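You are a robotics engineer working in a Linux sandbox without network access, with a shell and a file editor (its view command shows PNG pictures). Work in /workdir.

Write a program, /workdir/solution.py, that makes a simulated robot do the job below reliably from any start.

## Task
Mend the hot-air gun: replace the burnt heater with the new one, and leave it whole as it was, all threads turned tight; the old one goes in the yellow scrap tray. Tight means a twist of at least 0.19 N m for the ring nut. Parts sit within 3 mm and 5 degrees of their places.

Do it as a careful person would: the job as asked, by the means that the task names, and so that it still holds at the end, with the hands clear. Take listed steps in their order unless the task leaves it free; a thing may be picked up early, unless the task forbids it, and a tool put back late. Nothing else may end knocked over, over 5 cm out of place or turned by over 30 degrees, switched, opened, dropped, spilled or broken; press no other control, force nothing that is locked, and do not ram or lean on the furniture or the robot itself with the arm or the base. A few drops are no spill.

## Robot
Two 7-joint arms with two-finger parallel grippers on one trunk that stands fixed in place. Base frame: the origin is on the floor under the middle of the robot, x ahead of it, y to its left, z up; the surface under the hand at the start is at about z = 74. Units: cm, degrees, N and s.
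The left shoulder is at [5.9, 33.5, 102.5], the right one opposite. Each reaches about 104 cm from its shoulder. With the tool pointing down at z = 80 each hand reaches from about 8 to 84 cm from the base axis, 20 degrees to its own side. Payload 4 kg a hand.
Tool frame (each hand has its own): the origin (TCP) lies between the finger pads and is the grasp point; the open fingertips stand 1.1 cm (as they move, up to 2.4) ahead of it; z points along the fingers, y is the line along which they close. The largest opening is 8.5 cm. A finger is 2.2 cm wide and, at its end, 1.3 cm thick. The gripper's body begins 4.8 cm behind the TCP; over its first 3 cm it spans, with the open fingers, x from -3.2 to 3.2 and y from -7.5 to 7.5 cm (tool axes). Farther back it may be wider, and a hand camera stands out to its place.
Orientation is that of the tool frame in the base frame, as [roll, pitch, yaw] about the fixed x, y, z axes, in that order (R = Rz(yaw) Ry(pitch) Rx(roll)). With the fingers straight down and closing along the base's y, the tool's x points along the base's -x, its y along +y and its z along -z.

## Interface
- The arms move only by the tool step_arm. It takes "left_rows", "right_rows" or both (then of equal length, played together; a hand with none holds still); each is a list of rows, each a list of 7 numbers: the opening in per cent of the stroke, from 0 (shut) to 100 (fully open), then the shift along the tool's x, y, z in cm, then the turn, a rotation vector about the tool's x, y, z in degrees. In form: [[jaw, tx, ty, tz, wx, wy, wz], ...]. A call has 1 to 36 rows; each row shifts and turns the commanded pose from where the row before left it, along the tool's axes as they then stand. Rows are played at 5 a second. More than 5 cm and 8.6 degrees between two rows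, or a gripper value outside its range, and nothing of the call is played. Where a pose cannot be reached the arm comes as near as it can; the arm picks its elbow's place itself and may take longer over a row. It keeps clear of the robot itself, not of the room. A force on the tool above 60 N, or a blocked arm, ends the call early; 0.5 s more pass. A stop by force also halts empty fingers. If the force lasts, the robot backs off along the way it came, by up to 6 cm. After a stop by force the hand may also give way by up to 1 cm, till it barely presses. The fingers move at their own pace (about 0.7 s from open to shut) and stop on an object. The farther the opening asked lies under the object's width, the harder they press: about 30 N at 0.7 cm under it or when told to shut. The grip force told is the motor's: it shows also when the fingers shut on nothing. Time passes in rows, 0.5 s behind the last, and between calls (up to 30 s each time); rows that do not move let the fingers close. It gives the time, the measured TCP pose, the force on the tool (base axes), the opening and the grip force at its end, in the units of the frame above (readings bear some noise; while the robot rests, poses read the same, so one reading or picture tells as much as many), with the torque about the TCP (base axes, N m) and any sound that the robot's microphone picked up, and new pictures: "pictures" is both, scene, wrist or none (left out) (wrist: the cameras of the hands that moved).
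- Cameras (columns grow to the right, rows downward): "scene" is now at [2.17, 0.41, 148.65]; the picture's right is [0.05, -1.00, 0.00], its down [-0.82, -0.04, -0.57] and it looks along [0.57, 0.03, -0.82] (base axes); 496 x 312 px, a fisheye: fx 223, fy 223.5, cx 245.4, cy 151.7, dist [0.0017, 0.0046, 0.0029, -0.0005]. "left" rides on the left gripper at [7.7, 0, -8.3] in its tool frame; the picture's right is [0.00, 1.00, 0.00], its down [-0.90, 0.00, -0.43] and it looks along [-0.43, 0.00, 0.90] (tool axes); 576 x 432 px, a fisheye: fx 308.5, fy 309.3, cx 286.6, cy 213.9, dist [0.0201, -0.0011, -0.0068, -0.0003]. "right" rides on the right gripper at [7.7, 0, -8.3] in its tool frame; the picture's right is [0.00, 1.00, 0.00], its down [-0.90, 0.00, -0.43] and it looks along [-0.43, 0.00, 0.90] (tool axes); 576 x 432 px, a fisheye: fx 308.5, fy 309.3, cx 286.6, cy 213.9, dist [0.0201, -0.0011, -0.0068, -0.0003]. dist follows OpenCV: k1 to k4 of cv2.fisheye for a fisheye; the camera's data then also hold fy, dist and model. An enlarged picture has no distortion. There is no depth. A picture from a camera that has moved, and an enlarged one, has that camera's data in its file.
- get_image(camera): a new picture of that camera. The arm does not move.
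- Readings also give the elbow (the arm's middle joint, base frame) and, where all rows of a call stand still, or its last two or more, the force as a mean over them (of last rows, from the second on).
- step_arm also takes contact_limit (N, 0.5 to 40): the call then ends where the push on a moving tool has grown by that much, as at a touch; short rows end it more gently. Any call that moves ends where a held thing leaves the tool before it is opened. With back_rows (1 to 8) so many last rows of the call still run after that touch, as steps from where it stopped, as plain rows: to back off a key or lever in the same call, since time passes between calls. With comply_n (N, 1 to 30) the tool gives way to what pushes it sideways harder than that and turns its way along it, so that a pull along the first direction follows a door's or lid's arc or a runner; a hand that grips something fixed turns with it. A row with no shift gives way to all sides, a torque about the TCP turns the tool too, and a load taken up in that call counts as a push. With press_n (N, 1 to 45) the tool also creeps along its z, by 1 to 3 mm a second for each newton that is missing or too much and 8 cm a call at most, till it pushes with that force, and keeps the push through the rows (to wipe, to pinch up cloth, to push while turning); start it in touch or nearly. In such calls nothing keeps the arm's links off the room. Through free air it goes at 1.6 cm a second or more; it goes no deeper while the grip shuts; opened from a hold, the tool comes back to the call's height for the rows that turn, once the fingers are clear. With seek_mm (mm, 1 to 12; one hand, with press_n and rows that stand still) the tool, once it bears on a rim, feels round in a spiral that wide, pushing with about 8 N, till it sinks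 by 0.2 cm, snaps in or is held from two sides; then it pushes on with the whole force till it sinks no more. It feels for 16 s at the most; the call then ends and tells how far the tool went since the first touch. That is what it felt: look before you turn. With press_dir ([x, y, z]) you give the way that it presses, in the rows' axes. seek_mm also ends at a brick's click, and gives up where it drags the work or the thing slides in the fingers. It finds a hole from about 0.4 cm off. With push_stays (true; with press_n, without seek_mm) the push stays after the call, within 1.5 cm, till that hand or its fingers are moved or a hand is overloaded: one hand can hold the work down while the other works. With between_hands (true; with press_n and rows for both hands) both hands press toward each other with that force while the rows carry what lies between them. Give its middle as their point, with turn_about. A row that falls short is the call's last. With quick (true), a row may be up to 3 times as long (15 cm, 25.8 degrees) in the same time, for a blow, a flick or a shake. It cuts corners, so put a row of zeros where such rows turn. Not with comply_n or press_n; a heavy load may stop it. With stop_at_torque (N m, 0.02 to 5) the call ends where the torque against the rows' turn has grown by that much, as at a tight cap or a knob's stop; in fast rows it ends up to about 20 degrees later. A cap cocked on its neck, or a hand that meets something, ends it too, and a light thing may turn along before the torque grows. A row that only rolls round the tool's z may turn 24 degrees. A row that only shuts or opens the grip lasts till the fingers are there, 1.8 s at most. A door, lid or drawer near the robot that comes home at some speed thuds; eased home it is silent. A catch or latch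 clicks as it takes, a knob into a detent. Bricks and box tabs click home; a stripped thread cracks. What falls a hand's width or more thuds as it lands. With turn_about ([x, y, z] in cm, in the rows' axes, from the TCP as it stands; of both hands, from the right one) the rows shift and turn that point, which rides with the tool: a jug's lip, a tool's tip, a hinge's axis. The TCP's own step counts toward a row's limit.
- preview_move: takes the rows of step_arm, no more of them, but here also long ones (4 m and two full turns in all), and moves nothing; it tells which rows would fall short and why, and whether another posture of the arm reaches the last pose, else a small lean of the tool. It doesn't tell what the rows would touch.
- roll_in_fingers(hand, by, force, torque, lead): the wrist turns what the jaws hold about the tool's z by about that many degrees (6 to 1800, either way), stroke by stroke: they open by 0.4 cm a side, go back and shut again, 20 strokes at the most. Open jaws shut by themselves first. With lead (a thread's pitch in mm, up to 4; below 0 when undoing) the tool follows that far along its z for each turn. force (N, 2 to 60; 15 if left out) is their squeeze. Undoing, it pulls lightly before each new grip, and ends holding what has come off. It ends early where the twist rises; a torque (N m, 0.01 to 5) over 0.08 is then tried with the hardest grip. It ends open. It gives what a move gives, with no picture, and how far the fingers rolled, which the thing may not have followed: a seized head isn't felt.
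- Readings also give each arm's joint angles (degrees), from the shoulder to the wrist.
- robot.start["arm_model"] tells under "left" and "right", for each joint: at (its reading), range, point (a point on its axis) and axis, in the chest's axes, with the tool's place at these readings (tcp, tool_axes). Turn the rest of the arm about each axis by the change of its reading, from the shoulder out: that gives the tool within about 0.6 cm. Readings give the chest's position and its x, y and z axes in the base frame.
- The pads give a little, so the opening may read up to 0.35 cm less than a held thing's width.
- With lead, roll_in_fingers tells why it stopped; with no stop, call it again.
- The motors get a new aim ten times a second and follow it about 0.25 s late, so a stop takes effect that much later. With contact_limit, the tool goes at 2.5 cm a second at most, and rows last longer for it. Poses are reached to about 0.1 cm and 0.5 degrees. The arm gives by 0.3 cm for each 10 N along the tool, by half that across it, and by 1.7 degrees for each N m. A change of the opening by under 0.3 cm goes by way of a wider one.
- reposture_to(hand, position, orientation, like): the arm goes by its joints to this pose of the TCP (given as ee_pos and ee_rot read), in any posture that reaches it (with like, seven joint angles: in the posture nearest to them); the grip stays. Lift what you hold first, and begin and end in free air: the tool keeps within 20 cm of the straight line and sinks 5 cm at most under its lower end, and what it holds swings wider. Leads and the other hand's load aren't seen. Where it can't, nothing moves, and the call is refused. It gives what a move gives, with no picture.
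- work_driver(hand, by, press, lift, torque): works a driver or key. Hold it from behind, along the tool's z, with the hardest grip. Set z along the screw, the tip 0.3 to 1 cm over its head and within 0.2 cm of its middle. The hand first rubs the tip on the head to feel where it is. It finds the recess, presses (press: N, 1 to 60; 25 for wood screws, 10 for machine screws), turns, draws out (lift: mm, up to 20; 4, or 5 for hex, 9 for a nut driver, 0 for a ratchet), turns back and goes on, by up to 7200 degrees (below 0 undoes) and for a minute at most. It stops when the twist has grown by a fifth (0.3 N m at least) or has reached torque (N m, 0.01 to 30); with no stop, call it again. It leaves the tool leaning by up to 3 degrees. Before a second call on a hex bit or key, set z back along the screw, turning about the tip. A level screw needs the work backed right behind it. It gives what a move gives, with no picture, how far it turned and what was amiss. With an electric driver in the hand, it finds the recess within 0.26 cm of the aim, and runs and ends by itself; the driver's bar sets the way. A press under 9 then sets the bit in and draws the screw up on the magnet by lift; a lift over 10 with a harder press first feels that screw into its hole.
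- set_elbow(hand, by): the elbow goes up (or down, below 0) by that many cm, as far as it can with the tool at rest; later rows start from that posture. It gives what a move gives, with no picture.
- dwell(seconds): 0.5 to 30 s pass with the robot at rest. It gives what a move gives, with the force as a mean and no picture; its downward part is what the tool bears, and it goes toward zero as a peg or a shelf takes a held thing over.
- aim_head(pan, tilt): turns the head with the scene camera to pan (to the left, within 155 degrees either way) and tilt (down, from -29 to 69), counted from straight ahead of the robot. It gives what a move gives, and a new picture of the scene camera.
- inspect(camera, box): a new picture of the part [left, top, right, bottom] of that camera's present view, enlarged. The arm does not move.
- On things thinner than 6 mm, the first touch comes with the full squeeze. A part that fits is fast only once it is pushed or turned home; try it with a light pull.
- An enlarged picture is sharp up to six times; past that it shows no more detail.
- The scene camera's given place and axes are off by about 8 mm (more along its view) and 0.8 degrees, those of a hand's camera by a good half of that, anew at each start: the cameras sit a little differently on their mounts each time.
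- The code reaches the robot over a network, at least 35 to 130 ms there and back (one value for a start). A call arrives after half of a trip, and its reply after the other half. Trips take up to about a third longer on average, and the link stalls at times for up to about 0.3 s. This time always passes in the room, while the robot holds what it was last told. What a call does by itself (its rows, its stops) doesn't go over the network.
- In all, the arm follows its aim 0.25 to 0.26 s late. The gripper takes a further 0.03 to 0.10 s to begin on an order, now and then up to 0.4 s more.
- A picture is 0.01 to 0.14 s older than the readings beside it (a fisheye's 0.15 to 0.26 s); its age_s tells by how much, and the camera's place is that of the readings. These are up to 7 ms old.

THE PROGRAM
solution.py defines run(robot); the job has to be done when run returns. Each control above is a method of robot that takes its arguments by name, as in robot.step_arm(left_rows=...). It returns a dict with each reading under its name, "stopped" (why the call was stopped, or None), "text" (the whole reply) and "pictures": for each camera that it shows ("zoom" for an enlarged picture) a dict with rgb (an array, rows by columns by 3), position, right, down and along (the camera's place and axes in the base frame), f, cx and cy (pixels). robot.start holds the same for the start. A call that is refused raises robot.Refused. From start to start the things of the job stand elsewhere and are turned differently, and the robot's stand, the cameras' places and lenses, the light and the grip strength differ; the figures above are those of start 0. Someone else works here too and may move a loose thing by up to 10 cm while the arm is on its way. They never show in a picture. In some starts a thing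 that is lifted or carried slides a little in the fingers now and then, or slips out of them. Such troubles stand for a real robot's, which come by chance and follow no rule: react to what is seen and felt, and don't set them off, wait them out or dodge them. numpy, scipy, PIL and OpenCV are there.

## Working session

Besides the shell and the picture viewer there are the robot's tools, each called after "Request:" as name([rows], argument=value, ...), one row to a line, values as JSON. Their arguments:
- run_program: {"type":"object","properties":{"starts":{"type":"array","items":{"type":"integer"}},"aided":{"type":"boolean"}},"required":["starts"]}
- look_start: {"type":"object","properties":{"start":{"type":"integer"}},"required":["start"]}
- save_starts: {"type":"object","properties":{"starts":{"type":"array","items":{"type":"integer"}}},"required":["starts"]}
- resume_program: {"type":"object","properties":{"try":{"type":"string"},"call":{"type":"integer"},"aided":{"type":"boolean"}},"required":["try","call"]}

Start 0 reads:
t: 0.0
left_ee_pos: [40.71, 21.35, 113.25]
left_ee_rot: [-180.0, 0.0, 180.0]
left_force: [0.2, -0.1, 0.2]
left_torque: [-0.01, 0.0, -0.04]
left_opening: 8.52
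left_finger_force: 0.0
left_joint angles: [-8.9, 9.2, -32.9, 82.1, 5.0, 90.1, 156.3]
left_elbow: [11.9, 34.7, 144.16]
right_ee_pos: [34.13, -15.8, 118.93]
right_ee_rot: [179.9, 0.1, 180.0]
right_force: [-0.2, -0.7, -0.6]
right_torque: [-0.02, 0.0, -0.01]
right_opening: 8.52
right_finger_force: 0.1
right_joint angles: [36.0, 2.5, 5.2, 77.7, -0.3, 99.7, 149.1]
right_elbow: [8.04, -32.32, 144.49]
chest position: [-0.0, -0.0, 102.48]
chest axes: [[1.0, 0.0, 0.0], [0.0, 1.0, 0.0], [0.0, 0.0, 1.0]]
head pan, tilt: [3.0, 55.3]
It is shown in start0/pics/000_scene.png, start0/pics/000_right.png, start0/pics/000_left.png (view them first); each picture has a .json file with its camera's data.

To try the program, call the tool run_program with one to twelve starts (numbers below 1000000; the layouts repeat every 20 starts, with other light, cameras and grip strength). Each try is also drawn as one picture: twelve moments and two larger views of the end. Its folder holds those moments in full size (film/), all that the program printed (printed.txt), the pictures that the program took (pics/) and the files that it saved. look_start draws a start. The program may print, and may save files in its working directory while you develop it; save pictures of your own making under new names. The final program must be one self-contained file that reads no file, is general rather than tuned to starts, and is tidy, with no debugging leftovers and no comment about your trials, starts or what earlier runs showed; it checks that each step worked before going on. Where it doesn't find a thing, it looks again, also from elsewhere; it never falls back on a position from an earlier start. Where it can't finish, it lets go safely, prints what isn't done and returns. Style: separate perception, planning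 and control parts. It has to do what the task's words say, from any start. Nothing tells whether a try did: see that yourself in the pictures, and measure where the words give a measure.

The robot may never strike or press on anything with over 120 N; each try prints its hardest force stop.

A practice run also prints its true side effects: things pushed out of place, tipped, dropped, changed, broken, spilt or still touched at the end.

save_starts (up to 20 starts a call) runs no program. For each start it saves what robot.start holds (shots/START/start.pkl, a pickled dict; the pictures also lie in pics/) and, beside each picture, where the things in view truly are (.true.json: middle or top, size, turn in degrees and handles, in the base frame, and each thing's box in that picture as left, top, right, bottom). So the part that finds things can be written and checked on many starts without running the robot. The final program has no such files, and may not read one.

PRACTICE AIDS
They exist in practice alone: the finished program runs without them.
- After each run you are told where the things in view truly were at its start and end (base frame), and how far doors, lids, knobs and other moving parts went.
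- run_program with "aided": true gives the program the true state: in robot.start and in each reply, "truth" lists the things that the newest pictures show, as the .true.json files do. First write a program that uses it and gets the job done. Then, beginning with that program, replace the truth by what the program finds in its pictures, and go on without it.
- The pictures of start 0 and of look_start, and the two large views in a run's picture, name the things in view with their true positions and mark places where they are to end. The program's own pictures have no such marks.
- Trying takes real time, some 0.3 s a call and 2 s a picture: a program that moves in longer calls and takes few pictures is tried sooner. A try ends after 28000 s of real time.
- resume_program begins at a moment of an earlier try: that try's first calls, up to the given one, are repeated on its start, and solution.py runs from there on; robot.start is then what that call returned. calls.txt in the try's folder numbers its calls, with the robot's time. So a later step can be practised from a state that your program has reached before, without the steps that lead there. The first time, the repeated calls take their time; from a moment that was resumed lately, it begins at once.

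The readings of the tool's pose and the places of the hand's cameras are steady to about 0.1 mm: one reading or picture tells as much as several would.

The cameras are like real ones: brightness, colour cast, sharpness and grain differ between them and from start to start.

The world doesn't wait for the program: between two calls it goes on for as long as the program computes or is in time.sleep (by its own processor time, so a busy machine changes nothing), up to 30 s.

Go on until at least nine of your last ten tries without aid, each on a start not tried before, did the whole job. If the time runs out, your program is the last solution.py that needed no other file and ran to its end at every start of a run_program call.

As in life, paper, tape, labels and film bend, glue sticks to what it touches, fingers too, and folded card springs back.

```bash
cd /workdir; ls -laR . | head -50; cat start0/pics/*.json; nproc; free -g
```

```text
.:
total 16
drwxr-xr-x  4 agent agent 4096 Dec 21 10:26 .
drwxr-xr-x 22 root  root  4096 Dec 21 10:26 ..
drwxr-xr-x  2 agent agent 4096 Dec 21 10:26 pics
drwxr-xr-x  3 agent agent 4096 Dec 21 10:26 start0

./pics:
total 8
drwxr-xr-x 2 agent agent 4096 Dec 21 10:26 .
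drwxr-xr-x 4 agent agent 4096 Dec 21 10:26 ..

./start0:
total 12
drwxr-xr-x 3 agent agent 4096 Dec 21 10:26 .
drwxr-xr-x 4 agent agent 4096 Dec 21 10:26 ..
drwxr-xr-x 2 agent agent 4096 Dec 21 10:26 pics

./start0/pics:
total 840
drwxr-xr-x 2 agent agent   4096 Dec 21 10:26 .
drwxr-xr-x 3 agent agent   4096 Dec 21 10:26 ..
-rw-r--r-- 1 agent agent    271 Jan  1  1970 000_left.json
-rw-r--r-- 1 agent agent 313922 Jan  1  1970 000_left.png
-rw-r--r-- 1 agent agent    271 Jan  1  1970 000_right.json
-rw-r--r-- 1 agent agent 309159 Jan  1  1970 000_right.png
-rw-r--r-- 1 agent agent    268 Jan  1  1970 000_scene.json
-rw-r--r-- 1 agent agent 209685 Jan  1  1970 000_scene.png
{"position": [32.99, 21.4, 121.62], "right": [0.0004, 1.0, -0.0003], "down": [0.9027, -0.0003, 0.4303], "along": [0.4303, -0.0004, -0.9027], "f": 308.5, "cx": 286.6, "cy": 213.9, "fy": 309.3, "dist": [0.0201, -0.0011, -0.0068, -0.0003], "model": "fisheye", "age_s": 0.24}{"position": [26.42, -15.69, 127.27], "right": [0.0001, 1.0, 0.0012], "down": [0.9019, -0.0006, 0.4319], "along": [0.4319, 0.001, -0.9019], "f": 308.5, "cx": 286.6, "cy": 213.9, "fy": 309.3, "dist": [0.0201, -0.0011, -0.0068, -0.0003], "model": "fisheye", "age_s": 0.209}{"position": [2.17, 0.41, 148.65], "right": [0.0522, -0.9986, 0.0], "down": [-0.821, -0.0429, -0.5693], "along": [0.5685, 0.0297, -0.8222], "f": 223.0, "cx": 245.4, "cy": 151.7, "fy": 223.5, "dist": [0.0017, 0.0046, 0.0029, -0.0005], "model": "fisheye", "age_s": 0.19}2
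               total        used        free      shared  buff/cache   available
Mem:               3           0           3           0           0           3
Swap:              0           0           0
```

View /workdir/start0/pics/000_scene.png

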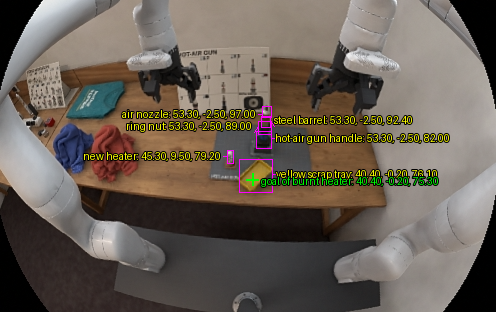

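View /workdir/start0/pics/000_right.png

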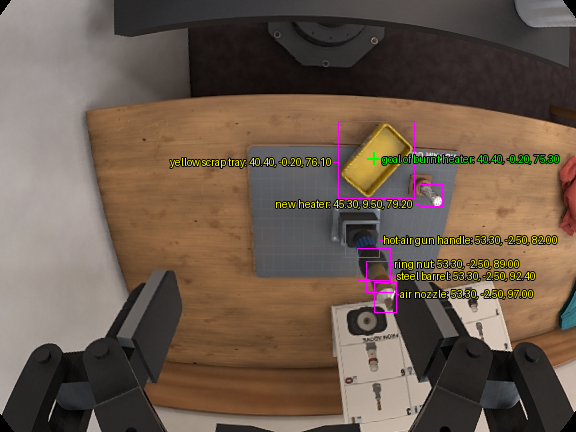

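View /workdir/start0/pics/000_left.png

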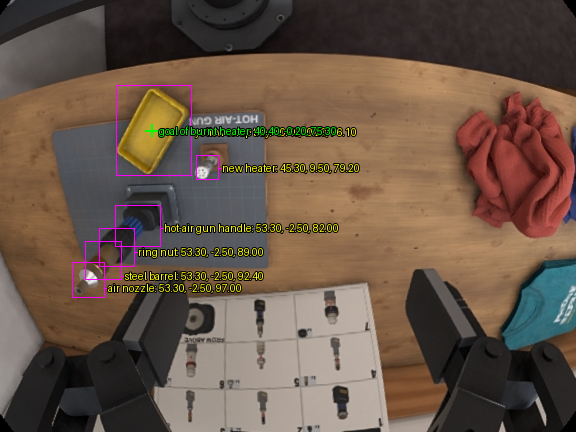

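Request:
save_starts(starts=[0,1,2,3,4,5,6,7,8,9,10,11,12,13,14,15,16,17,18,19])

```text
shots/0: start.pkl, pics/000_scene.true.json, pics/000_right.true.json, pics/000_left.true.json
shots/1: start.pkl, pics/000_scene.true.json, pics/000_right.true.json, pics/000_left.true.json
shots/2: start.pkl, pics/000_scene.true.json, pics/000_right.true.json, pics/000_left.true.json
shots/3: start.pkl, pics/000_scene.true.json, pics/000_right.true.json, pics/000_left.true.json
shots/4: start.pkl, pics/000_scene.true.json, pics/000_right.true.json, pics/000_left.true.json
shots/5: start.pkl, pics/000_scene.true.json, pics/000_right.true.json, pics/000_left.true.json
shots/6: start.pkl, pics/000_scene.true.json, pics/000_right.true.json, pics/000_left.true.json
shots/7: start.pkl, pics/000_scene.true.json, pics/000_right.true.json, pics/000_left.true.json
shots/8: start.pkl, pics/000_scene.true.json, pics/000_right.true.json, pics/000_left.true.json
shots/9: start.pkl, pics/000_scene.true.json, pics/000_right.true.json, pics/000_left.true.json
shots/10: start.pkl, pics/000_scene.true.json, pics/000_right.true.json, pics/000_left.true.json
shots/11: start.pkl, pics/000_scene.true.json, pics/000_right.true.json, pics/000_left.true.json
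shots/12: start.pkl, pics/000_scene.true.json, pics/000_right.true.json, pics/000_left.true.json
shots/13: start.pkl, pics/000_scene.true.json, pics/000_right.true.json, pics/000_left.true.json
shots/14: start.pkl, pics/000_scene.true.json, pics/000_right.true.json, pics/000_left.true.json
shots/15: start.pkl, pics/000_scene.true.json, pics/000_right.true.json, pics/000_left.true.json
shots/16: start.pkl, pics/000_scene.true.json, pics/000_right.true.json, pics/000_left.true.json
shots/17: start.pkl, pics/000_scene.true.json, pics/000_right.true.json, pics/000_left.true.json
shots/18: start.pkl, pics/000_scene.true.json, pics/000_right.true.json, pics/000_left.true.json
shots/19: start.pkl, pics/000_scene.true.json, pics/000_right.true.json, pics/000_left.true.json
```

Request:
look_start(start=1)

```text
t: 0.0
left_ee_pos: [42.16, 18.37, 113.5]
left_ee_rot: [-179.9, 0.1, 180.0]
left_force: [0.6, -0.1, -0.2]
left_torque: [0.01, -0.02, -0.01]
left_opening: 8.52
left_finger_force: 0.0
left_joint angles: [-13.3, 15.3, -48.0, 77.5, 11.3, 92.0, 146.8]
left_elbow: [16.16, 36.36, 143.05]
right_ee_pos: [32.09, -19.62, 121.95]
right_ee_rot: [180.0, 0.0, -180.0]
right_force: [-0.2, -0.8, -0.3]
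right_torque: [0.0, 0.0, 0.02]
right_opening: 8.55
right_finger_force: 0.0
right_joint angles: [46.4, -1.9, 18.5, 76.4, 0.6, 105.4, 152.3]
right_elbow: [5.51, -34.31, 144.68]
chest position: [0.01, -0.01, 102.47]
chest axes: [[1.0, 0.0, 0.0], [0.0, 1.0, 0.0], [0.0, 0.0, 1.0]]
head pan, tilt: [13.0, 61.5]
pictures: runs/002_start1/pics/000_scene.png, runs/002_start1/pics/000_right.png, runs/002_start1/pics/000_left.png
```

```bash
cd /workdir; ls shots/0 shots/0/pics; cat shots/0/pics/000_scene.true.json; echo; python3 -c "
import pickle
d=pickle.load(open('shots/0/start.pkl','rb'))
for k,v in d.items():
    if k=='pictures':
        for c,p in v.items(): print(c,{a:(b if a!='rgb' else b.shape) for a,b in p.items()})
    else: print(k,':',v)
"; python3 -c "import cv2,scipy,numpy,sys;print(cv2.__version__,scipy.__version__,numpy.__version__,sys.version)"; pip list 2>/dev/null
```

```text
shots/0:
pics
start.pkl

shots/0/pics:
000_left.json
000_left.png
000_left.true.json
000_right.json
000_right.png
000_right.true.json
000_scene.json
000_scene.png
000_scene.true.json
{"time_s": 0.0, "things": [{"name": "new heater", "centre": [45.3, 9.5, 79.2], "size": [1.7, 1.7, 7.8], "yaw": -90.0, "tilt": 0, "foot_top_z": [75.3, 83.1], "box": [227, 150, 233, 163]}, {"name": "steel barrel", "centre": [53.3, -2.5, 92.4], "size": [3.2, 3.2, 7.7], "yaw": -90.0, "tilt": 0, "foot_top_z": [88.6, 96.3], "box": [261, 116, 270, 127]}, {"name": "air nozzle", "centre": [53.3, -2.5, 97.0], "size": [2.7, 2.7, 3.6], "yaw": -90.0, "tilt": 0, "foot_top_z": [95.2, 98.8], "box": [262, 106, 271, 117]}, {"name": "ring nut", "centre": [53.3, -2.5, 89.0], "size": [4.3, 4.3, 2.7], "yaw": -90.0, "tilt": 0, "foot_top_z": [87.6, 90.3], "box": [258, 121, 271, 134]}, {"name": "scrap yellow", "top": [40.4, -0.2, 75.3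], "size": [11.4, 6.4], "yaw": -38.0}, {"name": "hot-air gun handle", "centre": [53.3, -2.5, 82.0], "size": [5.6, 3.9, 13.2], "yaw": -90.0, "tilt": 0, "foot_top_z": [75.4, 88.6], "box": [256, 131, 271, 148]}, {"name": "yellow scrap tray", "centre": [40.4, -0.2, 76.1], "size": [12.0, 7.0, 2.4], "yaw": -38.0, "tilt": 0, "foot_top_z": [74.9, 77.3], "box": [239, 159, 272, 192]}]}
stopped : None
text : t: 0.0
left_ee_pos: [40.71, 21.35, 113.25]
left_ee_rot: [-180.0, 0.0, 180.0]
left_force: [0.2, -0.1, 0.2]
left_torque: [-0.01, 0.0, -0.04]
left_opening: 8.52
left_finger_force: 0.0
left_joint angles: [-8.9, 9.2, -32.9, 82.1, 5.0, 90.1, 156.3]
left_elbow: [11.9, 34.7, 144.16]
right_ee_pos: [34.13, -15.8, 118.93]
right_ee_rot: [179.9, 0.1, 180.0]
right_force: [-0.2, -0.7, -0.6]
right_torque: [-0.02, 0.0, -0.01]
right_opening: 8.52
right_finger_force: 0.1
right_joint angles: [36.0, 2.5, 5.2, 77.7, -0.3, 99.7, 149.1]
right_elbow: [8.04, -32.32, 144.49]
chest position: [-0.0, -0.0, 102.48]
chest axes: [[1.0, 0.0, 0.0], [0.0, 1.0, 0.0], [0.0, 0.0, 1.0]]
head pan, tilt: [3.0, 55.3]
t : 0.0
left_ee_pos : [40.71, 21.35, 113.25]
left_ee_rot : [-180.0, 0.0, 180.0]
left_force : [0.2, -0.1, 0.2]
left_torque : [-0.01, 0.0, -0.04]
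left_opening : 8.52
left_finger_force : 0.0
left_joint angles : [-8.9, 9.2, -32.9, 82.1, 5.0, 90.1, 156.3]
left_elbow : [11.9, 34.7, 144.16]
right_ee_pos : [34.13, -15.8, 118.93]
right_ee_rot : [179.9, 0.1, 180.0]
right_force : [-0.2, -0.7, -0.6]
right_torque : [-0.02, 0.0, -0.01]
right_opening : 8.52
right_finger_force : 0.1
right_joint angles : [36.0, 2.5, 5.2, 77.7, -0.3, 99.7, 149.1]
right_elbow : [8.04, -32.32, 144.49]
chest position : [-0.0, -0.0, 102.48]
chest axes : [[1.0, 0.0, 0.0], [0.0, 1.0, 0.0], [0.0, 0.0, 1.0]]
head pan, tilt : [3.0, 55.3]
scene {'position': array([  2.17,   0.41, 148.65]), 'right': array([ 0.0522, -0.9986,  0.    ]), 'down': array([-0.821 , -0.0429, -0.5693]), 'along': array([ 0.5685,  0.0297, -0.8222]), 'f': 223.0, 'cx': 245.4, 'cy': 151.7, 'fy': 223.5, 'dist': array([ 0.0017,  0.0046,  0.0029, -0.0005]), 'model': 'fisheye', 'age_s': 0.19, 'rgb': (312, 496, 3)}
right {'position': array([ 26.42, -15.69, 127.27]), 'right': array([1.0e-04, 1.0e+00, 1.2e-03]), 'down': array([ 9.019e-01, -6.000e-04,  4.319e-01]), 'along': array([ 0.4319,  0.001 , -0.9019]), 'f': 308.5, 'cx': 286.6, 'cy': 213.9, 'fy': 309.3, 'dist': array([ 0.0201, -0.0011, -0.0068, -0.0003]), 'model': 'fisheye', 'age_s': 0.209, 'rgb': (432, 576, 3)}
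left {'position': array([ 32.99,  21.4 , 121.62]), 'right': array([ 4.e-04,  1.e+00, -3.e-04]), 'down': array([ 9.027e-01, -3.000e-04,  4.303e-01]), 'along': array([ 4.303e-01, -4.000e-04, -9.027e-01]), 'f': 308.5, 'cx': 286.6, 'cy': 213.9, 'fy': 309.3, 'dist': array([ 0.0201, -0.0011, -0.0068, -0.0003]), 'model': 'fisheye', 'age_s': 0.24, 'rgb': (432, 576, 3)}
arm_model : {'left': {'at': [-8.86, 9.21, -32.94, 82.12, 4.99, 90.14, 156.27], 'range': [[-175.0, 175.0], [-126.0, 126.0], [-175.0, 175.0], [2.0, 145.0], [-175.0, 175.0], [-117.0, 117.0], [-175.0, 175.0]], 'point': [[6.0, 33.0, -12.84], [5.92, 33.53, 0.0], [9.15, 34.68, 20.77], [12.22, 34.62, 41.59], [31.04, 25.65, 41.69], [40.73, 21.37, 41.72], [40.72, 21.35, 24.97]], 'axis': [[0.0, 0.0, -1.0], [-0.1539, 0.9881, 0.0], [0.1581, 0.0246, 0.9871], [0.4011, 0.9119, -0.087], [0.9154, -0.4024, 0.0024], [0.4024, 0.9154, 0.0], [0.0, 0.0, -1.0]], 'slides': [False, False, False, False, False, False, False], 'tcp': [40.72, 21.35, 10.77], 'tool_axes': [[-1.0, -0.0001, 0.0], [-0.0001, 1.0, 0.0], [0.0, 0.0, -1.0]]}, 'right': {'at': [36.01, 2.5, 5.16, 77.67, -0.26, 99.7, 149.12], 'range': [[-175.0, 175.0], [-126.0, 126.0], [-175.0, 175.0], [2.0, 145.0], [-175.0, 175.0], [-117.0, 117.0], [-175.0, 175.0]], 'point': [[6.0, -33.0, -12.84], [6.32, -33.43, 0.0], [7.43, -33.41, 21.02], [7.85, -32.32, 42.03], [25.15, -21.23, 45.59], [34.09, -15.86, 47.4], [34.12, -15.82, 30.66]], 'axis': [[0.0, 0.0, 1.0], [-0.5879, 0.809, 0.0], [-0.0353, -0.0256, -0.999], [-0.5127, 0.8585, -0.0039], [-0.8456, -0.5058, -0.1709], [-0.5134, 0.8581, 0.0005], [-0.0019, -0.0017, 1.0]], 'slides': [False, False, False, False, False, False, False], 'tcp': [34.14, -15.79, 16.45], 'tool_axes': [[-1.0, -0.0001, -0.0019], [-0.0001, 1.0, 0.0017], [0.0019, 0.0017, -1.0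]]}}
4.12.0 1.16.1 2.3.5 3.13.15 (main, Aug  5 2026, 12:25:43) [GCC 15.3.0]
```

View /workdir/runs/002_start1/pics/000_scene.png

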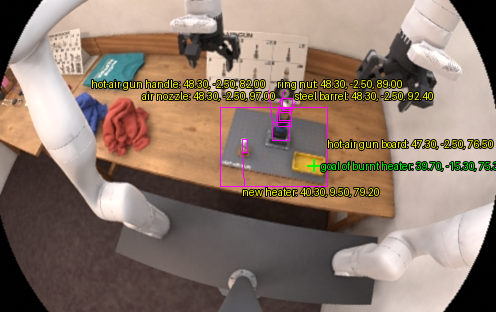

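```bash
cd /workdir; python3 -c "
import json,pickle
for s in range(20):
    seen={}
    for c in ['scene','left','right']:
        for t in json.load(open(f'shots/{s}/pics/000_{c}.true.json'))['things']:
            seen.setdefault(t['name'],t)
    d=pickle.load(open(f'shots/{s}/start.pkl','rb'))
    print('---',s,d['left_ee_pos'],d['right_ee_pos'],d['head pan, tilt'] if 'head pan, tilt' in d else None,d['chest position'])
    for n,t in seen.items():
        print('   ',n,t.get('centre',t.get('top')),t['size'],t['yaw'],t.get('foot_top_z'))
"
cat > solution.py <<'EOF'
def run(robot):
    print(robot.start.keys())
    r = robot.inspect(camera="scene", box=[170, 40, 290, 120])
    r = robot.inspect(camera="scene", box=[200, 100, 320, 200])
    r = robot.inspect(camera="left", box=[150, 270, 400, 432])
    r = robot.inspect(camera="left", box=[60, 170, 200, 310])
    r = robot.inspect(camera="left", box=[170, 120, 250, 200])
    r = robot.inspect(camera="right", box=[310, 200, 430, 330])
    print(r["text"]); print({k:v for k,v in r["pictures"]["zoom"].items() if k!="rgb"}, r["pictures"]["zoom"]["rgb"].shape)
EOF
```

```text
--- 0 [40.71, 21.35, 113.25] [34.13, -15.8, 118.93] [3.0, 55.3] [-0.0, -0.0, 102.48]
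    new heater [45.3, 9.5, 79.2] [1.7, 1.7, 7.8] -90.0 [75.3, 83.1]
    steel barrel [53.3, -2.5, 92.4] [3.2, 3.2, 7.7] -90.0 [88.6, 96.3]
    air nozzle [53.3, -2.5, 97.0] [2.7, 2.7, 3.6] -90.0 [95.2, 98.8]
    ring nut [53.3, -2.5, 89.0] [4.3, 4.3, 2.7] -90.0 [87.6, 90.3]
    scrap yellow [40.4, -0.2, 75.3] [11.4, 6.4] -38.0 None
    hot-air gun handle [53.3, -2.5, 82.0] [5.6, 3.9, 13.2] -90.0 [75.4, 88.6]
    yellow scrap tray [40.4, -0.2, 76.1] [12.0, 7.0, 2.4] -38.0 [74.9, 77.3]
--- 1 [42.16, 18.37, 113.5] [32.09, -19.62, 121.95] [13.0, 61.5] [0.01, -0.01, 102.47]
    new heater [40.3, 9.5, 79.2] [1.7, 1.7, 7.8] -90.0 [75.3, 83.1]
    steel barrel [48.3, -2.5, 92.4] [3.2, 3.2, 7.7] -90.0 [88.6, 96.3]
    air nozzle [48.3, -2.5, 97.0] [2.7, 2.7, 3.6] -90.0 [95.2, 98.8]
    ring nut [48.3, -2.5, 89.0] [4.3, 4.3, 2.7] -90.0 [87.6, 90.3]
    scrap yellow [39.7, -15.3, 75.3] [11.4, 6.4] -90.0 None
    hot-air gun handle [48.3, -2.5, 82.0] [5.6, 3.9, 13.2] -90.0 [75.4, 88.6]
    hot-air gun board [47.3, -2.5, 76.5] [40.0, 28.0, 5.1] -90.0 [74.0, 79.1]
--- 2 [43.45, 15.03, 110.8] [34.08, -15.94, 117.76] [26.8, 68.8] [0.02, 0.01, 102.48]
    new heater [45.3, 4.5, 79.2] [1.7, 1.7, 7.8] -90.0 [75.3, 83.1]
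    steel barrel [53.3, -7.5, 92.4] [3.2, 3.2, 7.7] -90.0 [88.6, 96.3]
    air nozzle [53.3, -7.5, 97.0] [2.7, 2.7, 3.6] -90.0 [95.2, 98.8]
    ring nut [53.3, -7.5, 89.0] [4.3, 4.3, 2.7] -90.0 [87.6, 90.3]
    scrap yellow [42.3, -5.9, 75.3] [11.4, 6.4] -176.0 None
    hot-air gun handle [53.3, -7.5, 82.0] [5.6, 3.9, 13.2] -90.0 [75.4, 88.6]
    yellow scrap tray [42.3, -5.9, 76.1] [12.0, 7.0, 2.4] -176.0 [74.9, 77.3]
    hot-air gun board [52.3, -7.5, 76.5] [40.0, 28.0, 5.1] -90.0 [74.0, 79.1]
--- 3 [35.04, 13.73, 116.28] [36.22, -10.14, 115.85] [-12.6, 45.7] [-0.0, -0.0, 102.49]
    new heater [45.3, 14.5, 79.2] [1.7, 1.7, 7.8] -90.0 [75.3, 83.1]
    steel barrel [53.3, 2.5, 92.4] [3.2, 3.2, 7.7] -90.0 [88.6, 96.3]
    air nozzle [53.3, 2.5, 97.0] [2.7, 2.7, 3.6] -90.0 [95.2, 98.8]
    ring nut [53.3, 2.5, 89.0] [4.3, 4.3, 2.7] -90.0 [87.6, 90.3]
    scrap yellow [44.7, -10.3, 75.3] [11.4, 6.4] -90.0 None
    hot-air gun handle [53.3, 2.5, 82.0] [5.6, 3.9, 13.2] -90.0 [75.4, 88.6]
    yellow scrap tray [44.7, -10.3, 76.1] [12.0, 7.0, 2.4] -90.0 [74.9, 77.3]
--- 4 [35.91, 11.2, 117.39] [33.05, -17.96, 121.43] [-11.4, 49.6] [-0.0, -0.01, 102.5]
    new heater [55.3, 9.5, 79.2] [1.7, 1.7, 7.8] -90.0 [75.3, 83.1]
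    steel barrel [63.3, -2.5, 92.4] [3.2, 3.2, 7.7] -90.0 [88.6, 96.3]
    air nozzle [63.3, -2.5, 97.0] [2.7, 2.7, 3.6] -90.0 [95.2, 98.8]
    ring nut [63.3, -2.5, 89.0] [4.3, 4.3, 2.7] -90.0 [87.6, 90.3]
    scrap yellow [54.7, -15.3, 75.3] [11.4, 6.4] -90.0 None
--- 5 [36.23, 10.14, 118.88] [32.1, -19.62, 121.01] [-3.5, 52.4] [0.0, -0.0, 102.5]
    new heater [45.3, 4.5, 79.2] [1.7, 1.7, 7.8] -90.0 [75.3, 83.1]
    steel barrel [53.3, -7.5, 92.4] [3.2, 3.2, 7.7] -90.0 [88.6, 96.3]
    air nozzle [53.3, -7.5, 97.0] [2.7, 2.7, 3.6] -90.0 [95.2, 98.8]
    ring nut [53.3, -7.5, 89.0] [4.3, 4.3, 2.7] -90.0 [87.6, 90.3]
    scrap yellow [62.2, -6.7, 75.3] [11.4, 6.4] 81.0 None
--- 6 [39.51, 23.57, 114.2] [42.52, -17.53, 110.86] [11.9, 53.1] [-0.0, -0.01, 102.49]
    new heater [50.3, 14.5, 79.2] [1.7, 1.7, 7.8] -90.0 [75.3, 83.1]
    steel barrel [58.3, 2.5, 92.4] [3.2, 3.2, 7.7] -90.0 [88.6, 96.3]
    air nozzle [58.3, 2.5, 97.0] [2.7, 2.7, 3.6] -90.0 [95.2, 98.8]
    ring nut [58.3, 2.5, 89.0] [4.3, 4.3, 2.7] -90.0 [87.6, 90.3]
    scrap yellow [43.6, 6.9, 75.3] [11.4, 6.4] 22.0 None
    hot-air gun handle [58.3, 2.5, 82.0] [5.6, 3.9, 13.2] -90.0 [75.4, 88.6]
    yellow scrap tray [43.6, 6.9, 76.1] [12.0, 7.0, 2.4] 22.0 [74.9, 77.3]
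    hot-air gun board [57.3, 2.5, 76.5] [40.0, 28.0, 5.1] -90.0 [74.0, 79.1]
--- 7 [40.63, 21.55, 116.44] [42.43, -17.72, 115.15] [-1.2, 56.7] [0.01, -0.0, 102.47]
    new heater [40.3, 14.5, 79.2] [1.7, 1.7, 7.8] -90.0 [75.3, 83.1]
    steel barrel [48.3, 2.5, 92.4] [3.2, 3.2, 7.7] -90.0 [88.6, 96.3]
    air nozzle [48.3, 2.5, 97.0] [2.7, 2.7, 3.6] -90.0 [95.2, 98.8]
    ring nut [48.3, 2.5, 89.0] [4.3, 4.3, 2.7] -90.0 [87.6, 90.3]
    scrap yellow [56.9, 2.9, 75.3] [11.4, 6.4] 104.0 None
    hot-air gun handle [48.3, 2.5, 82.0] [5.6, 3.9, 13.2] -90.0 [75.4, 88.6]
--- 8 [36.17, 10.27, 119.48] [41.87, -19.03, 114.66] [-13.7, 55.5] [0.0, 0.01, 102.48]
    new heater [45.3, 4.5, 79.2] [1.7, 1.7, 7.8] -90.0 [75.3, 83.1]
    steel barrel [53.3, -7.5, 92.4] [3.2, 3.2, 7.7] -90.0 [88.6, 96.3]
    air nozzle [53.3, -7.5, 97.0] [2.7, 2.7, 3.6] -90.0 [95.2, 98.8]
    ring nut [53.3, -7.5, 89.0] [4.3, 4.3, 2.7] -90.0 [87.6, 90.3]
    scrap yellow [42.5, -5.4, 75.3] [11.4, 6.4] 80.0 None
    hot-air gun handle [53.3, -7.5, 82.0] [5.6, 3.9, 13.2] -90.0 [75.4, 88.6]
    yellow scrap tray [42.5, -5.4, 76.1] [12.0, 7.0, 2.4] 80.0 [74.9, 77.3]
    hot-air gun board [52.3, -7.5, 76.5] [40.0, 28.0, 5.1] -90.0 [74.0, 79.1]
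--- 9 [34.01, 16.09, 118.32] [33.91, -16.29, 117.15] [11.0, 53.5] [-0.01, -0.0, 102.47]
    new heater [45.3, 9.5, 79.2] [1.7, 1.7, 7.8] -90.0 [75.3, 83.1]
    steel barrel [53.3, -2.5, 92.4] [3.2, 3.2, 7.7] -90.0 [88.6, 96.3]
    air nozzle [53.3, -2.5, 97.0] [2.7, 2.7, 3.6] -90.0 [95.2, 98.8]
    ring nut [53.3, -2.5, 89.0] [4.3, 4.3, 2.7] -90.0 [87.6, 90.3]
    scrap yellow [62.8, 0.5, 75.3] [11.4, 6.4] -84.0 None
    hot-air gun handle [53.3, -2.5, 82.0] [5.6, 3.9, 13.2] -90.0 [75.4, 88.6]
--- 10 [42.27, 18.12, 113.73] [35.22, -13.23, 118.72] [-15.2, 59.0] [-0.01, -0.01, 102.48]
    new heater [45.3, 14.5, 79.2] [1.7, 1.7, 7.8] -90.0 [75.3, 83.1]
    steel barrel [53.3, 2.5, 92.4] [3.2, 3.2, 7.7] -90.0 [88.6, 96.3]
    air nozzle [53.3, 2.5, 97.0] [2.7, 2.7, 3.6] -90.0 [95.2, 98.8]
    ring nut [53.3, 2.5, 89.0] [4.3, 4.3, 2.7] -90.0 [87.6, 90.3]
    scrap yellow [44.7, -10.3, 75.3] [11.4, 6.4] -90.0 None
    hot-air gun handle [53.3, 2.5, 82.0] [5.6, 3.9, 13.2] -90.0 [75.4, 88.6]
    hot-air gun board [52.3, 2.5, 76.5] [40.0, 28.0, 5.1] -90.0 [74.0, 79.1]
    yellow scrap tray [44.7, -10.3, 76.1] [12.0, 7.0, 2.4] -90.0 [74.9, 77.3]
--- 11 [39.78, 23.03, 116.04] [42.39, -17.83, 110.83] [1.1, 53.3] [-0.01, 0.0, 102.47]
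    new heater [45.3, 14.5, 79.2] [1.7, 1.7, 7.8] -90.0 [75.3, 83.1]
    steel barrel [53.3, 2.5, 92.4] [3.2, 3.2, 7.7] -90.0 [88.6, 96.3]
    air nozzle [53.3, 2.5, 97.0] [2.7, 2.7, 3.6] -90.0 [95.2, 98.8]
    ring nut [53.3, 2.5, 89.0] [4.3, 4.3, 2.7] -90.0 [87.6, 90.3]
    scrap yellow [44.7, -10.3, 75.3] [11.4, 6.4] -90.0 None
    yellow scrap tray [44.7, -10.3, 76.1] [12.0, 7.0, 2.4] -90.0 [74.9, 77.3]
    hot-air gun handle [53.3, 2.5, 82.0] [5.6, 3.9, 13.2] -90.0 [75.4, 88.6]
    hot-air gun board [52.3, 2.5, 76.5] [40.0, 28.0, 5.1] -90.0 [74.0, 79.1]
--- 12 [34.51, 14.95, 121.28] [35.34, -12.92, 117.99] [17.0, 47.3] [0.01, 0.01, 102.47]
    new heater [40.3, 14.5, 79.2] [1.7, 1.7, 7.8] -90.0 [75.3, 83.1]
    steel barrel [48.3, 2.5, 92.4] [3.2, 3.2, 7.7] -90.0 [88.6, 96.3]
    air nozzle [48.3, 2.5, 97.0] [2.7, 2.7, 3.6] -90.0 [95.2, 98.8]
    ring nut [48.3, 2.5, 89.0] [4.3, 4.3, 2.7] -90.0 [87.6, 90.3]
    scrap yellow [56.4, -0.1, 75.3] [11.4, 6.4] -83.0 None
    hot-air gun handle [48.3, 2.5, 82.0] [5.6, 3.9, 13.2] -90.0 [75.4, 88.6]
--- 13 [42.49, 17.55, 114.53] [42.86, -16.59, 115.09] [9.2, 53.0] [0.01, -0.01, 102.48]
    new heater [50.3, 14.5, 79.2] [1.7, 1.7, 7.8] -90.0 [75.3, 83.1]
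    steel barrel [58.3, 2.5, 92.4] [3.2, 3.2, 7.7] -90.0 [88.6, 96.3]
    air nozzle [58.3, 2.5, 97.0] [2.7, 2.7, 3.6] -90.0 [95.2, 98.8]
    ring nut [58.3, 2.5, 89.0] [4.3, 4.3, 2.7] -90.0 [87.6, 90.3]
    scrap yellow [47.2, 1.7, 75.3] [11.4, 6.4] -51.0 None
    hot-air gun handle [58.3, 2.5, 82.0] [5.6, 3.9, 13.2] -90.0 [75.4, 88.6]
    yellow scrap tray [47.2, 1.7, 76.1] [12.0, 7.0, 2.4] -51.0 [74.9, 77.3]
--- 14 [43.55, 14.75, 113.82] [41.35, -20.19, 110.81] [-1.6, 52.3] [0.01, -0.01, 102.47]
    new heater [45.3, 4.5, 79.2] [1.7, 1.7, 7.8] -90.0 [75.3, 83.1]
    steel barrel [53.3, -7.5, 92.4] [3.2, 3.2, 7.7] -90.0 [88.6, 96.3]
    air nozzle [53.3, -7.5, 97.0] [2.7, 2.7, 3.6] -90.0 [95.2, 98.8]
    ring nut [53.3, -7.5, 89.0] [4.3, 4.3, 2.7] -90.0 [87.6, 90.3]
    scrap yellow [62.7, -8.3, 75.3] [11.4, 6.4] 100.0 None
    hot-air gun handle [53.3, -7.5, 82.0] [5.6, 3.9, 13.2] -90.0 [75.4, 88.6]
    hot-air gun board [52.3, -7.5, 76.5] [40.0, 28.0, 5.1] -90.0 [74.0, 79.1]
    yellow scrap tray [62.7, -8.3, 76.1] [12.0, 7.0, 2.4] 100.0 [74.9, 77.3]
--- 15 [35.01, 13.76, 117.43] [36.1, -10.68, 116.49] [-4.3, 46.6] [-0.0, 0.02, 102.49]
    new heater [40.3, 14.5, 79.2] [1.7, 1.7, 7.8] -90.0 [75.3, 83.1]
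    steel barrel [48.3, 2.5, 92.4] [3.2, 3.2, 7.7] -90.0 [88.6, 96.3]
    air nozzle [48.3, 2.5, 97.0] [2.7, 2.7, 3.6] -90.0 [95.2, 98.8]
    ring nut [48.3, 2.5, 89.0] [4.3, 4.3, 2.7] -90.0 [87.6, 90.3]
    scrap yellow [39.7, -10.3, 75.3] [11.4, 6.4] -90.0 None
    hot-air gun handle [48.3, 2.5, 82.0] [5.6, 3.9, 13.2] -90.0 [75.4, 88.6]
    yellow scrap tray [39.7, -10.3, 76.1] [12.0, 7.0, 2.4] -90.0 [74.9, 77.3]
--- 16 [45.03, 9.25, 110.81] [37.87, -26.05, 115.0] [0.8, 55.4] [0.01, -0.0, 102.47]
    new heater [45.3, 4.5, 79.2] [1.7, 1.7, 7.8] -90.0 [75.3, 83.1]
    steel barrel [53.3, -7.5, 92.4] [3.2, 3.2, 7.7] -90.0 [88.6, 96.3]
    air nozzle [53.3, -7.5, 97.0] [2.7, 2.7, 3.6] -90.0 [95.2, 98.8]
    ring nut [53.3, -7.5, 89.0] [4.3, 4.3, 2.7] -90.0 [87.6, 90.3]
    scrap yellow [42.2, -8.8, 75.3] [11.4, 6.4] 113.0 None
    hot-air gun handle [53.3, -7.5, 82.0] [5.6, 3.9, 13.2] -90.0 [75.4, 88.6]
    yellow scrap tray [42.2, -8.8, 76.1] [12.0, 7.0, 2.4] 113.0 [74.9, 77.3]
    hot-air gun board [52.3, -7.5, 76.5] [40.0, 28.0, 5.1] -90.0 [74.0, 79.1]
--- 17 [40.83, 21.17, 113.41] [36.45, -9.32, 116.29] [7.6, 52.8] [-0.01, -0.01, 102.49]
    new heater [50.3, 14.5, 79.2] [1.7, 1.7, 7.8] -90.0 [75.3, 83.1]
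    steel barrel [58.3, 2.5, 92.4] [3.2, 3.2, 7.7] -90.0 [88.6, 96.3]
    air nozzle [58.3, 2.5, 97.0] [2.7, 2.7, 3.6] -90.0 [95.2, 98.8]
    ring nut [58.3, 2.5, 89.0] [4.3, 4.3, 2.7] -90.0 [87.6, 90.3]
    scrap yellow [45.8, 6.8, 75.3] [11.4, 6.4] -14.0 None
    yellow scrap tray [45.8, 6.8, 76.1] [12.0, 7.0, 2.4] -14.0 [74.9, 77.3]
    hot-air gun handle [58.3, 2.5, 82.0] [5.6, 3.9, 13.2] -90.0 [75.4, 88.6]
--- 18 [34.7, 14.51, 119.28] [42.08, -18.56, 115.37] [-32.9, 40.6] [-0.01, -0.0, 102.48]
    new heater [40.3, 9.5, 79.2] [1.7, 1.7, 7.8] -90.0 [75.3, 83.1]
    steel barrel [48.3, -2.5, 92.4] [3.2, 3.2, 7.7] -90.0 [88.6, 96.3]
    air nozzle [48.3, -2.5, 97.0] [2.7, 2.7, 3.6] -90.0 [95.2, 98.8]
    ring nut [48.3, -2.5, 89.0] [4.3, 4.3, 2.7] -90.0 [87.6, 90.3]
    scrap yellow [49.7, 9.1, 75.3] [11.4, 6.4] -178.0 None
    hot-air gun handle [48.3, -2.5, 82.0] [5.6, 3.9, 13.2] -90.0 [75.4, 88.6]
    hot-air gun board [47.3, -2.5, 76.5] [40.0, 28.0, 5.1] -90.0 [74.0, 79.1]
--- 19 [32.82, 18.35, 121.88] [42.74, -16.94, 115.3] [0.7, 47.0] [0.02, -0.02, 102.47]
    new heater [50.3, 14.5, 79.2] [1.7, 1.7, 7.8] -90.0 [75.3, 83.1]
    steel barrel [58.3, 2.5, 92.4] [3.2, 3.2, 7.7] -90.0 [88.6, 96.3]
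    air nozzle [58.3, 2.5, 97.0] [2.7, 2.7, 3.6] -90.0 [95.2, 98.8]
    ring nut [58.3, 2.5, 89.0] [4.3, 4.3, 2.7] -90.0 [87.6, 90.3]
    scrap yellow [61.9, 12.4, 75.3] [11.4, 6.4] -8.0 None
    hot-air gun handle [58.3, 2.5, 82.0] [5.6, 3.9, 13.2] -90.0 [75.4, 88.6]
```

Request:
run_program(starts=[0], aided=true)

```text
start 0: the program ran to its end; ended at 1 s after 6 calls; force stops 0; side effects: none; picture: runs/003_start0/film.png
truly, at the start (base frame, cm): new heater middle [45.3, 9.5, 79.2], turned -90.0 degrees; steel barrel middle [53.3, -2.5, 92.4], turned -90.0 degrees; air nozzle middle [53.3, -2.5, 97.0], turned -90.0 degrees; ring nut middle [53.3, -2.5, 89.0], turned -90.0 degrees; scrap yellow top [40.4, -0.2, 75.3], turned -38.0 degrees; hot-air gun handle middle [53.3, -2.5, 82.0], turned -90.0 degrees; yellow scrap tray middle [40.4, -0.2, 76.1], turned -38.0 degrees
truly, at the end (base frame, cm): new heater middle [45.3, 9.5, 79.2], turned -90.0 degrees; steel barrel middle [53.3, -2.5, 92.4], turned -90.0 degrees; heat shield ring middle [53.3, -2.5, 89.3], turned -90.0 degrees; air nozzle middle [53.3, -2.5, 97.0], turned -90.0 degrees; ring nut middle [53.3, -2.5, 89.0], turned -90.0 degrees; scrap yellow top [40.4, -0.2, 75.3], turned -38.0 degrees; hot-air gun handle middle [53.3, -2.5, 82.0], turned -90.0 degrees; yellow scrap tray middle [40.4, -0.2, 76.1], turned -38.0 degrees
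dict_keys(['stopped', 'text', 't', 'left_ee_pos', 'left_ee_rot', 'left_force', 'left_torque', 'left_opening', 'left_finger_force', 'left_joint angles', 'left_elbow', 'right_ee_pos', 'right_ee_rot', 'right_force', 'right_torque', 'right_opening', 'right_finger_force', 'right_joint angles', 'right_elbow', 'chest position', 'chest axes', 'head pan, tilt', 'truth', 'pictures', 'arm_model'])
3.95 times; it has an f, cx and cy of its own
{'position': array([ 26.42, -15.69, 127.28]), 'right': array([1.0e-04, 1.0e+00, 1.3e-03]), 'down': array([ 9.018e-01, -7.000e-04,  4.320e-01]), 'along': array([ 0.432 ,  0.0011, -0.9018]), 'f': 1219.7, 'cx': -78.7, 'cy': 58.7, 'age_s': 0.227} (576, 576, 3)
```

```bash
cd /workdir; ls -R runs/003_start0; cat runs/003_start0/calls.txt; cat runs/003_start0/pics/001*.json
```

```text
runs/003_start0:
calls.txt
film
film.png
pics
printed.txt
solution.py

runs/003_start0/film:
00_0s.png
01_0s.png
02_0s.png
03_0s.png
04_0s.png
05_0s.png
06_1s.png
07_1s.png
08_1s.png
09_1s.png
10_1s.png
11_1s.png

runs/003_start0/pics:
000_left.json
000_left.png
000_right.json
000_right.png
000_scene.json
000_scene.png
001_zoom.json
001_zoom.png
002_zoom.json
002_zoom.png
003_zoom.json
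003_zoom.png
004_zoom.json
004_zoom.png
005_zoom.json
005_zoom.png
006_zoom.json
006_zoom.png
1 0.1 s inspect
2 0.2 s inspect
3 0.3 s inspect
4 0.4 s inspect
5 0.5 s inspect
6 0.7 s inspect
{"position": [2.17, 0.41, 148.65], "right": [0.0522, -0.9986, 0.0], "down": [-0.821, -0.0429, -0.5693], "along": [0.5685, 0.0297, -0.8222], "f": 817.1, "cx": 315.0, "cy": 539.2, "age_s": 0.177}
```

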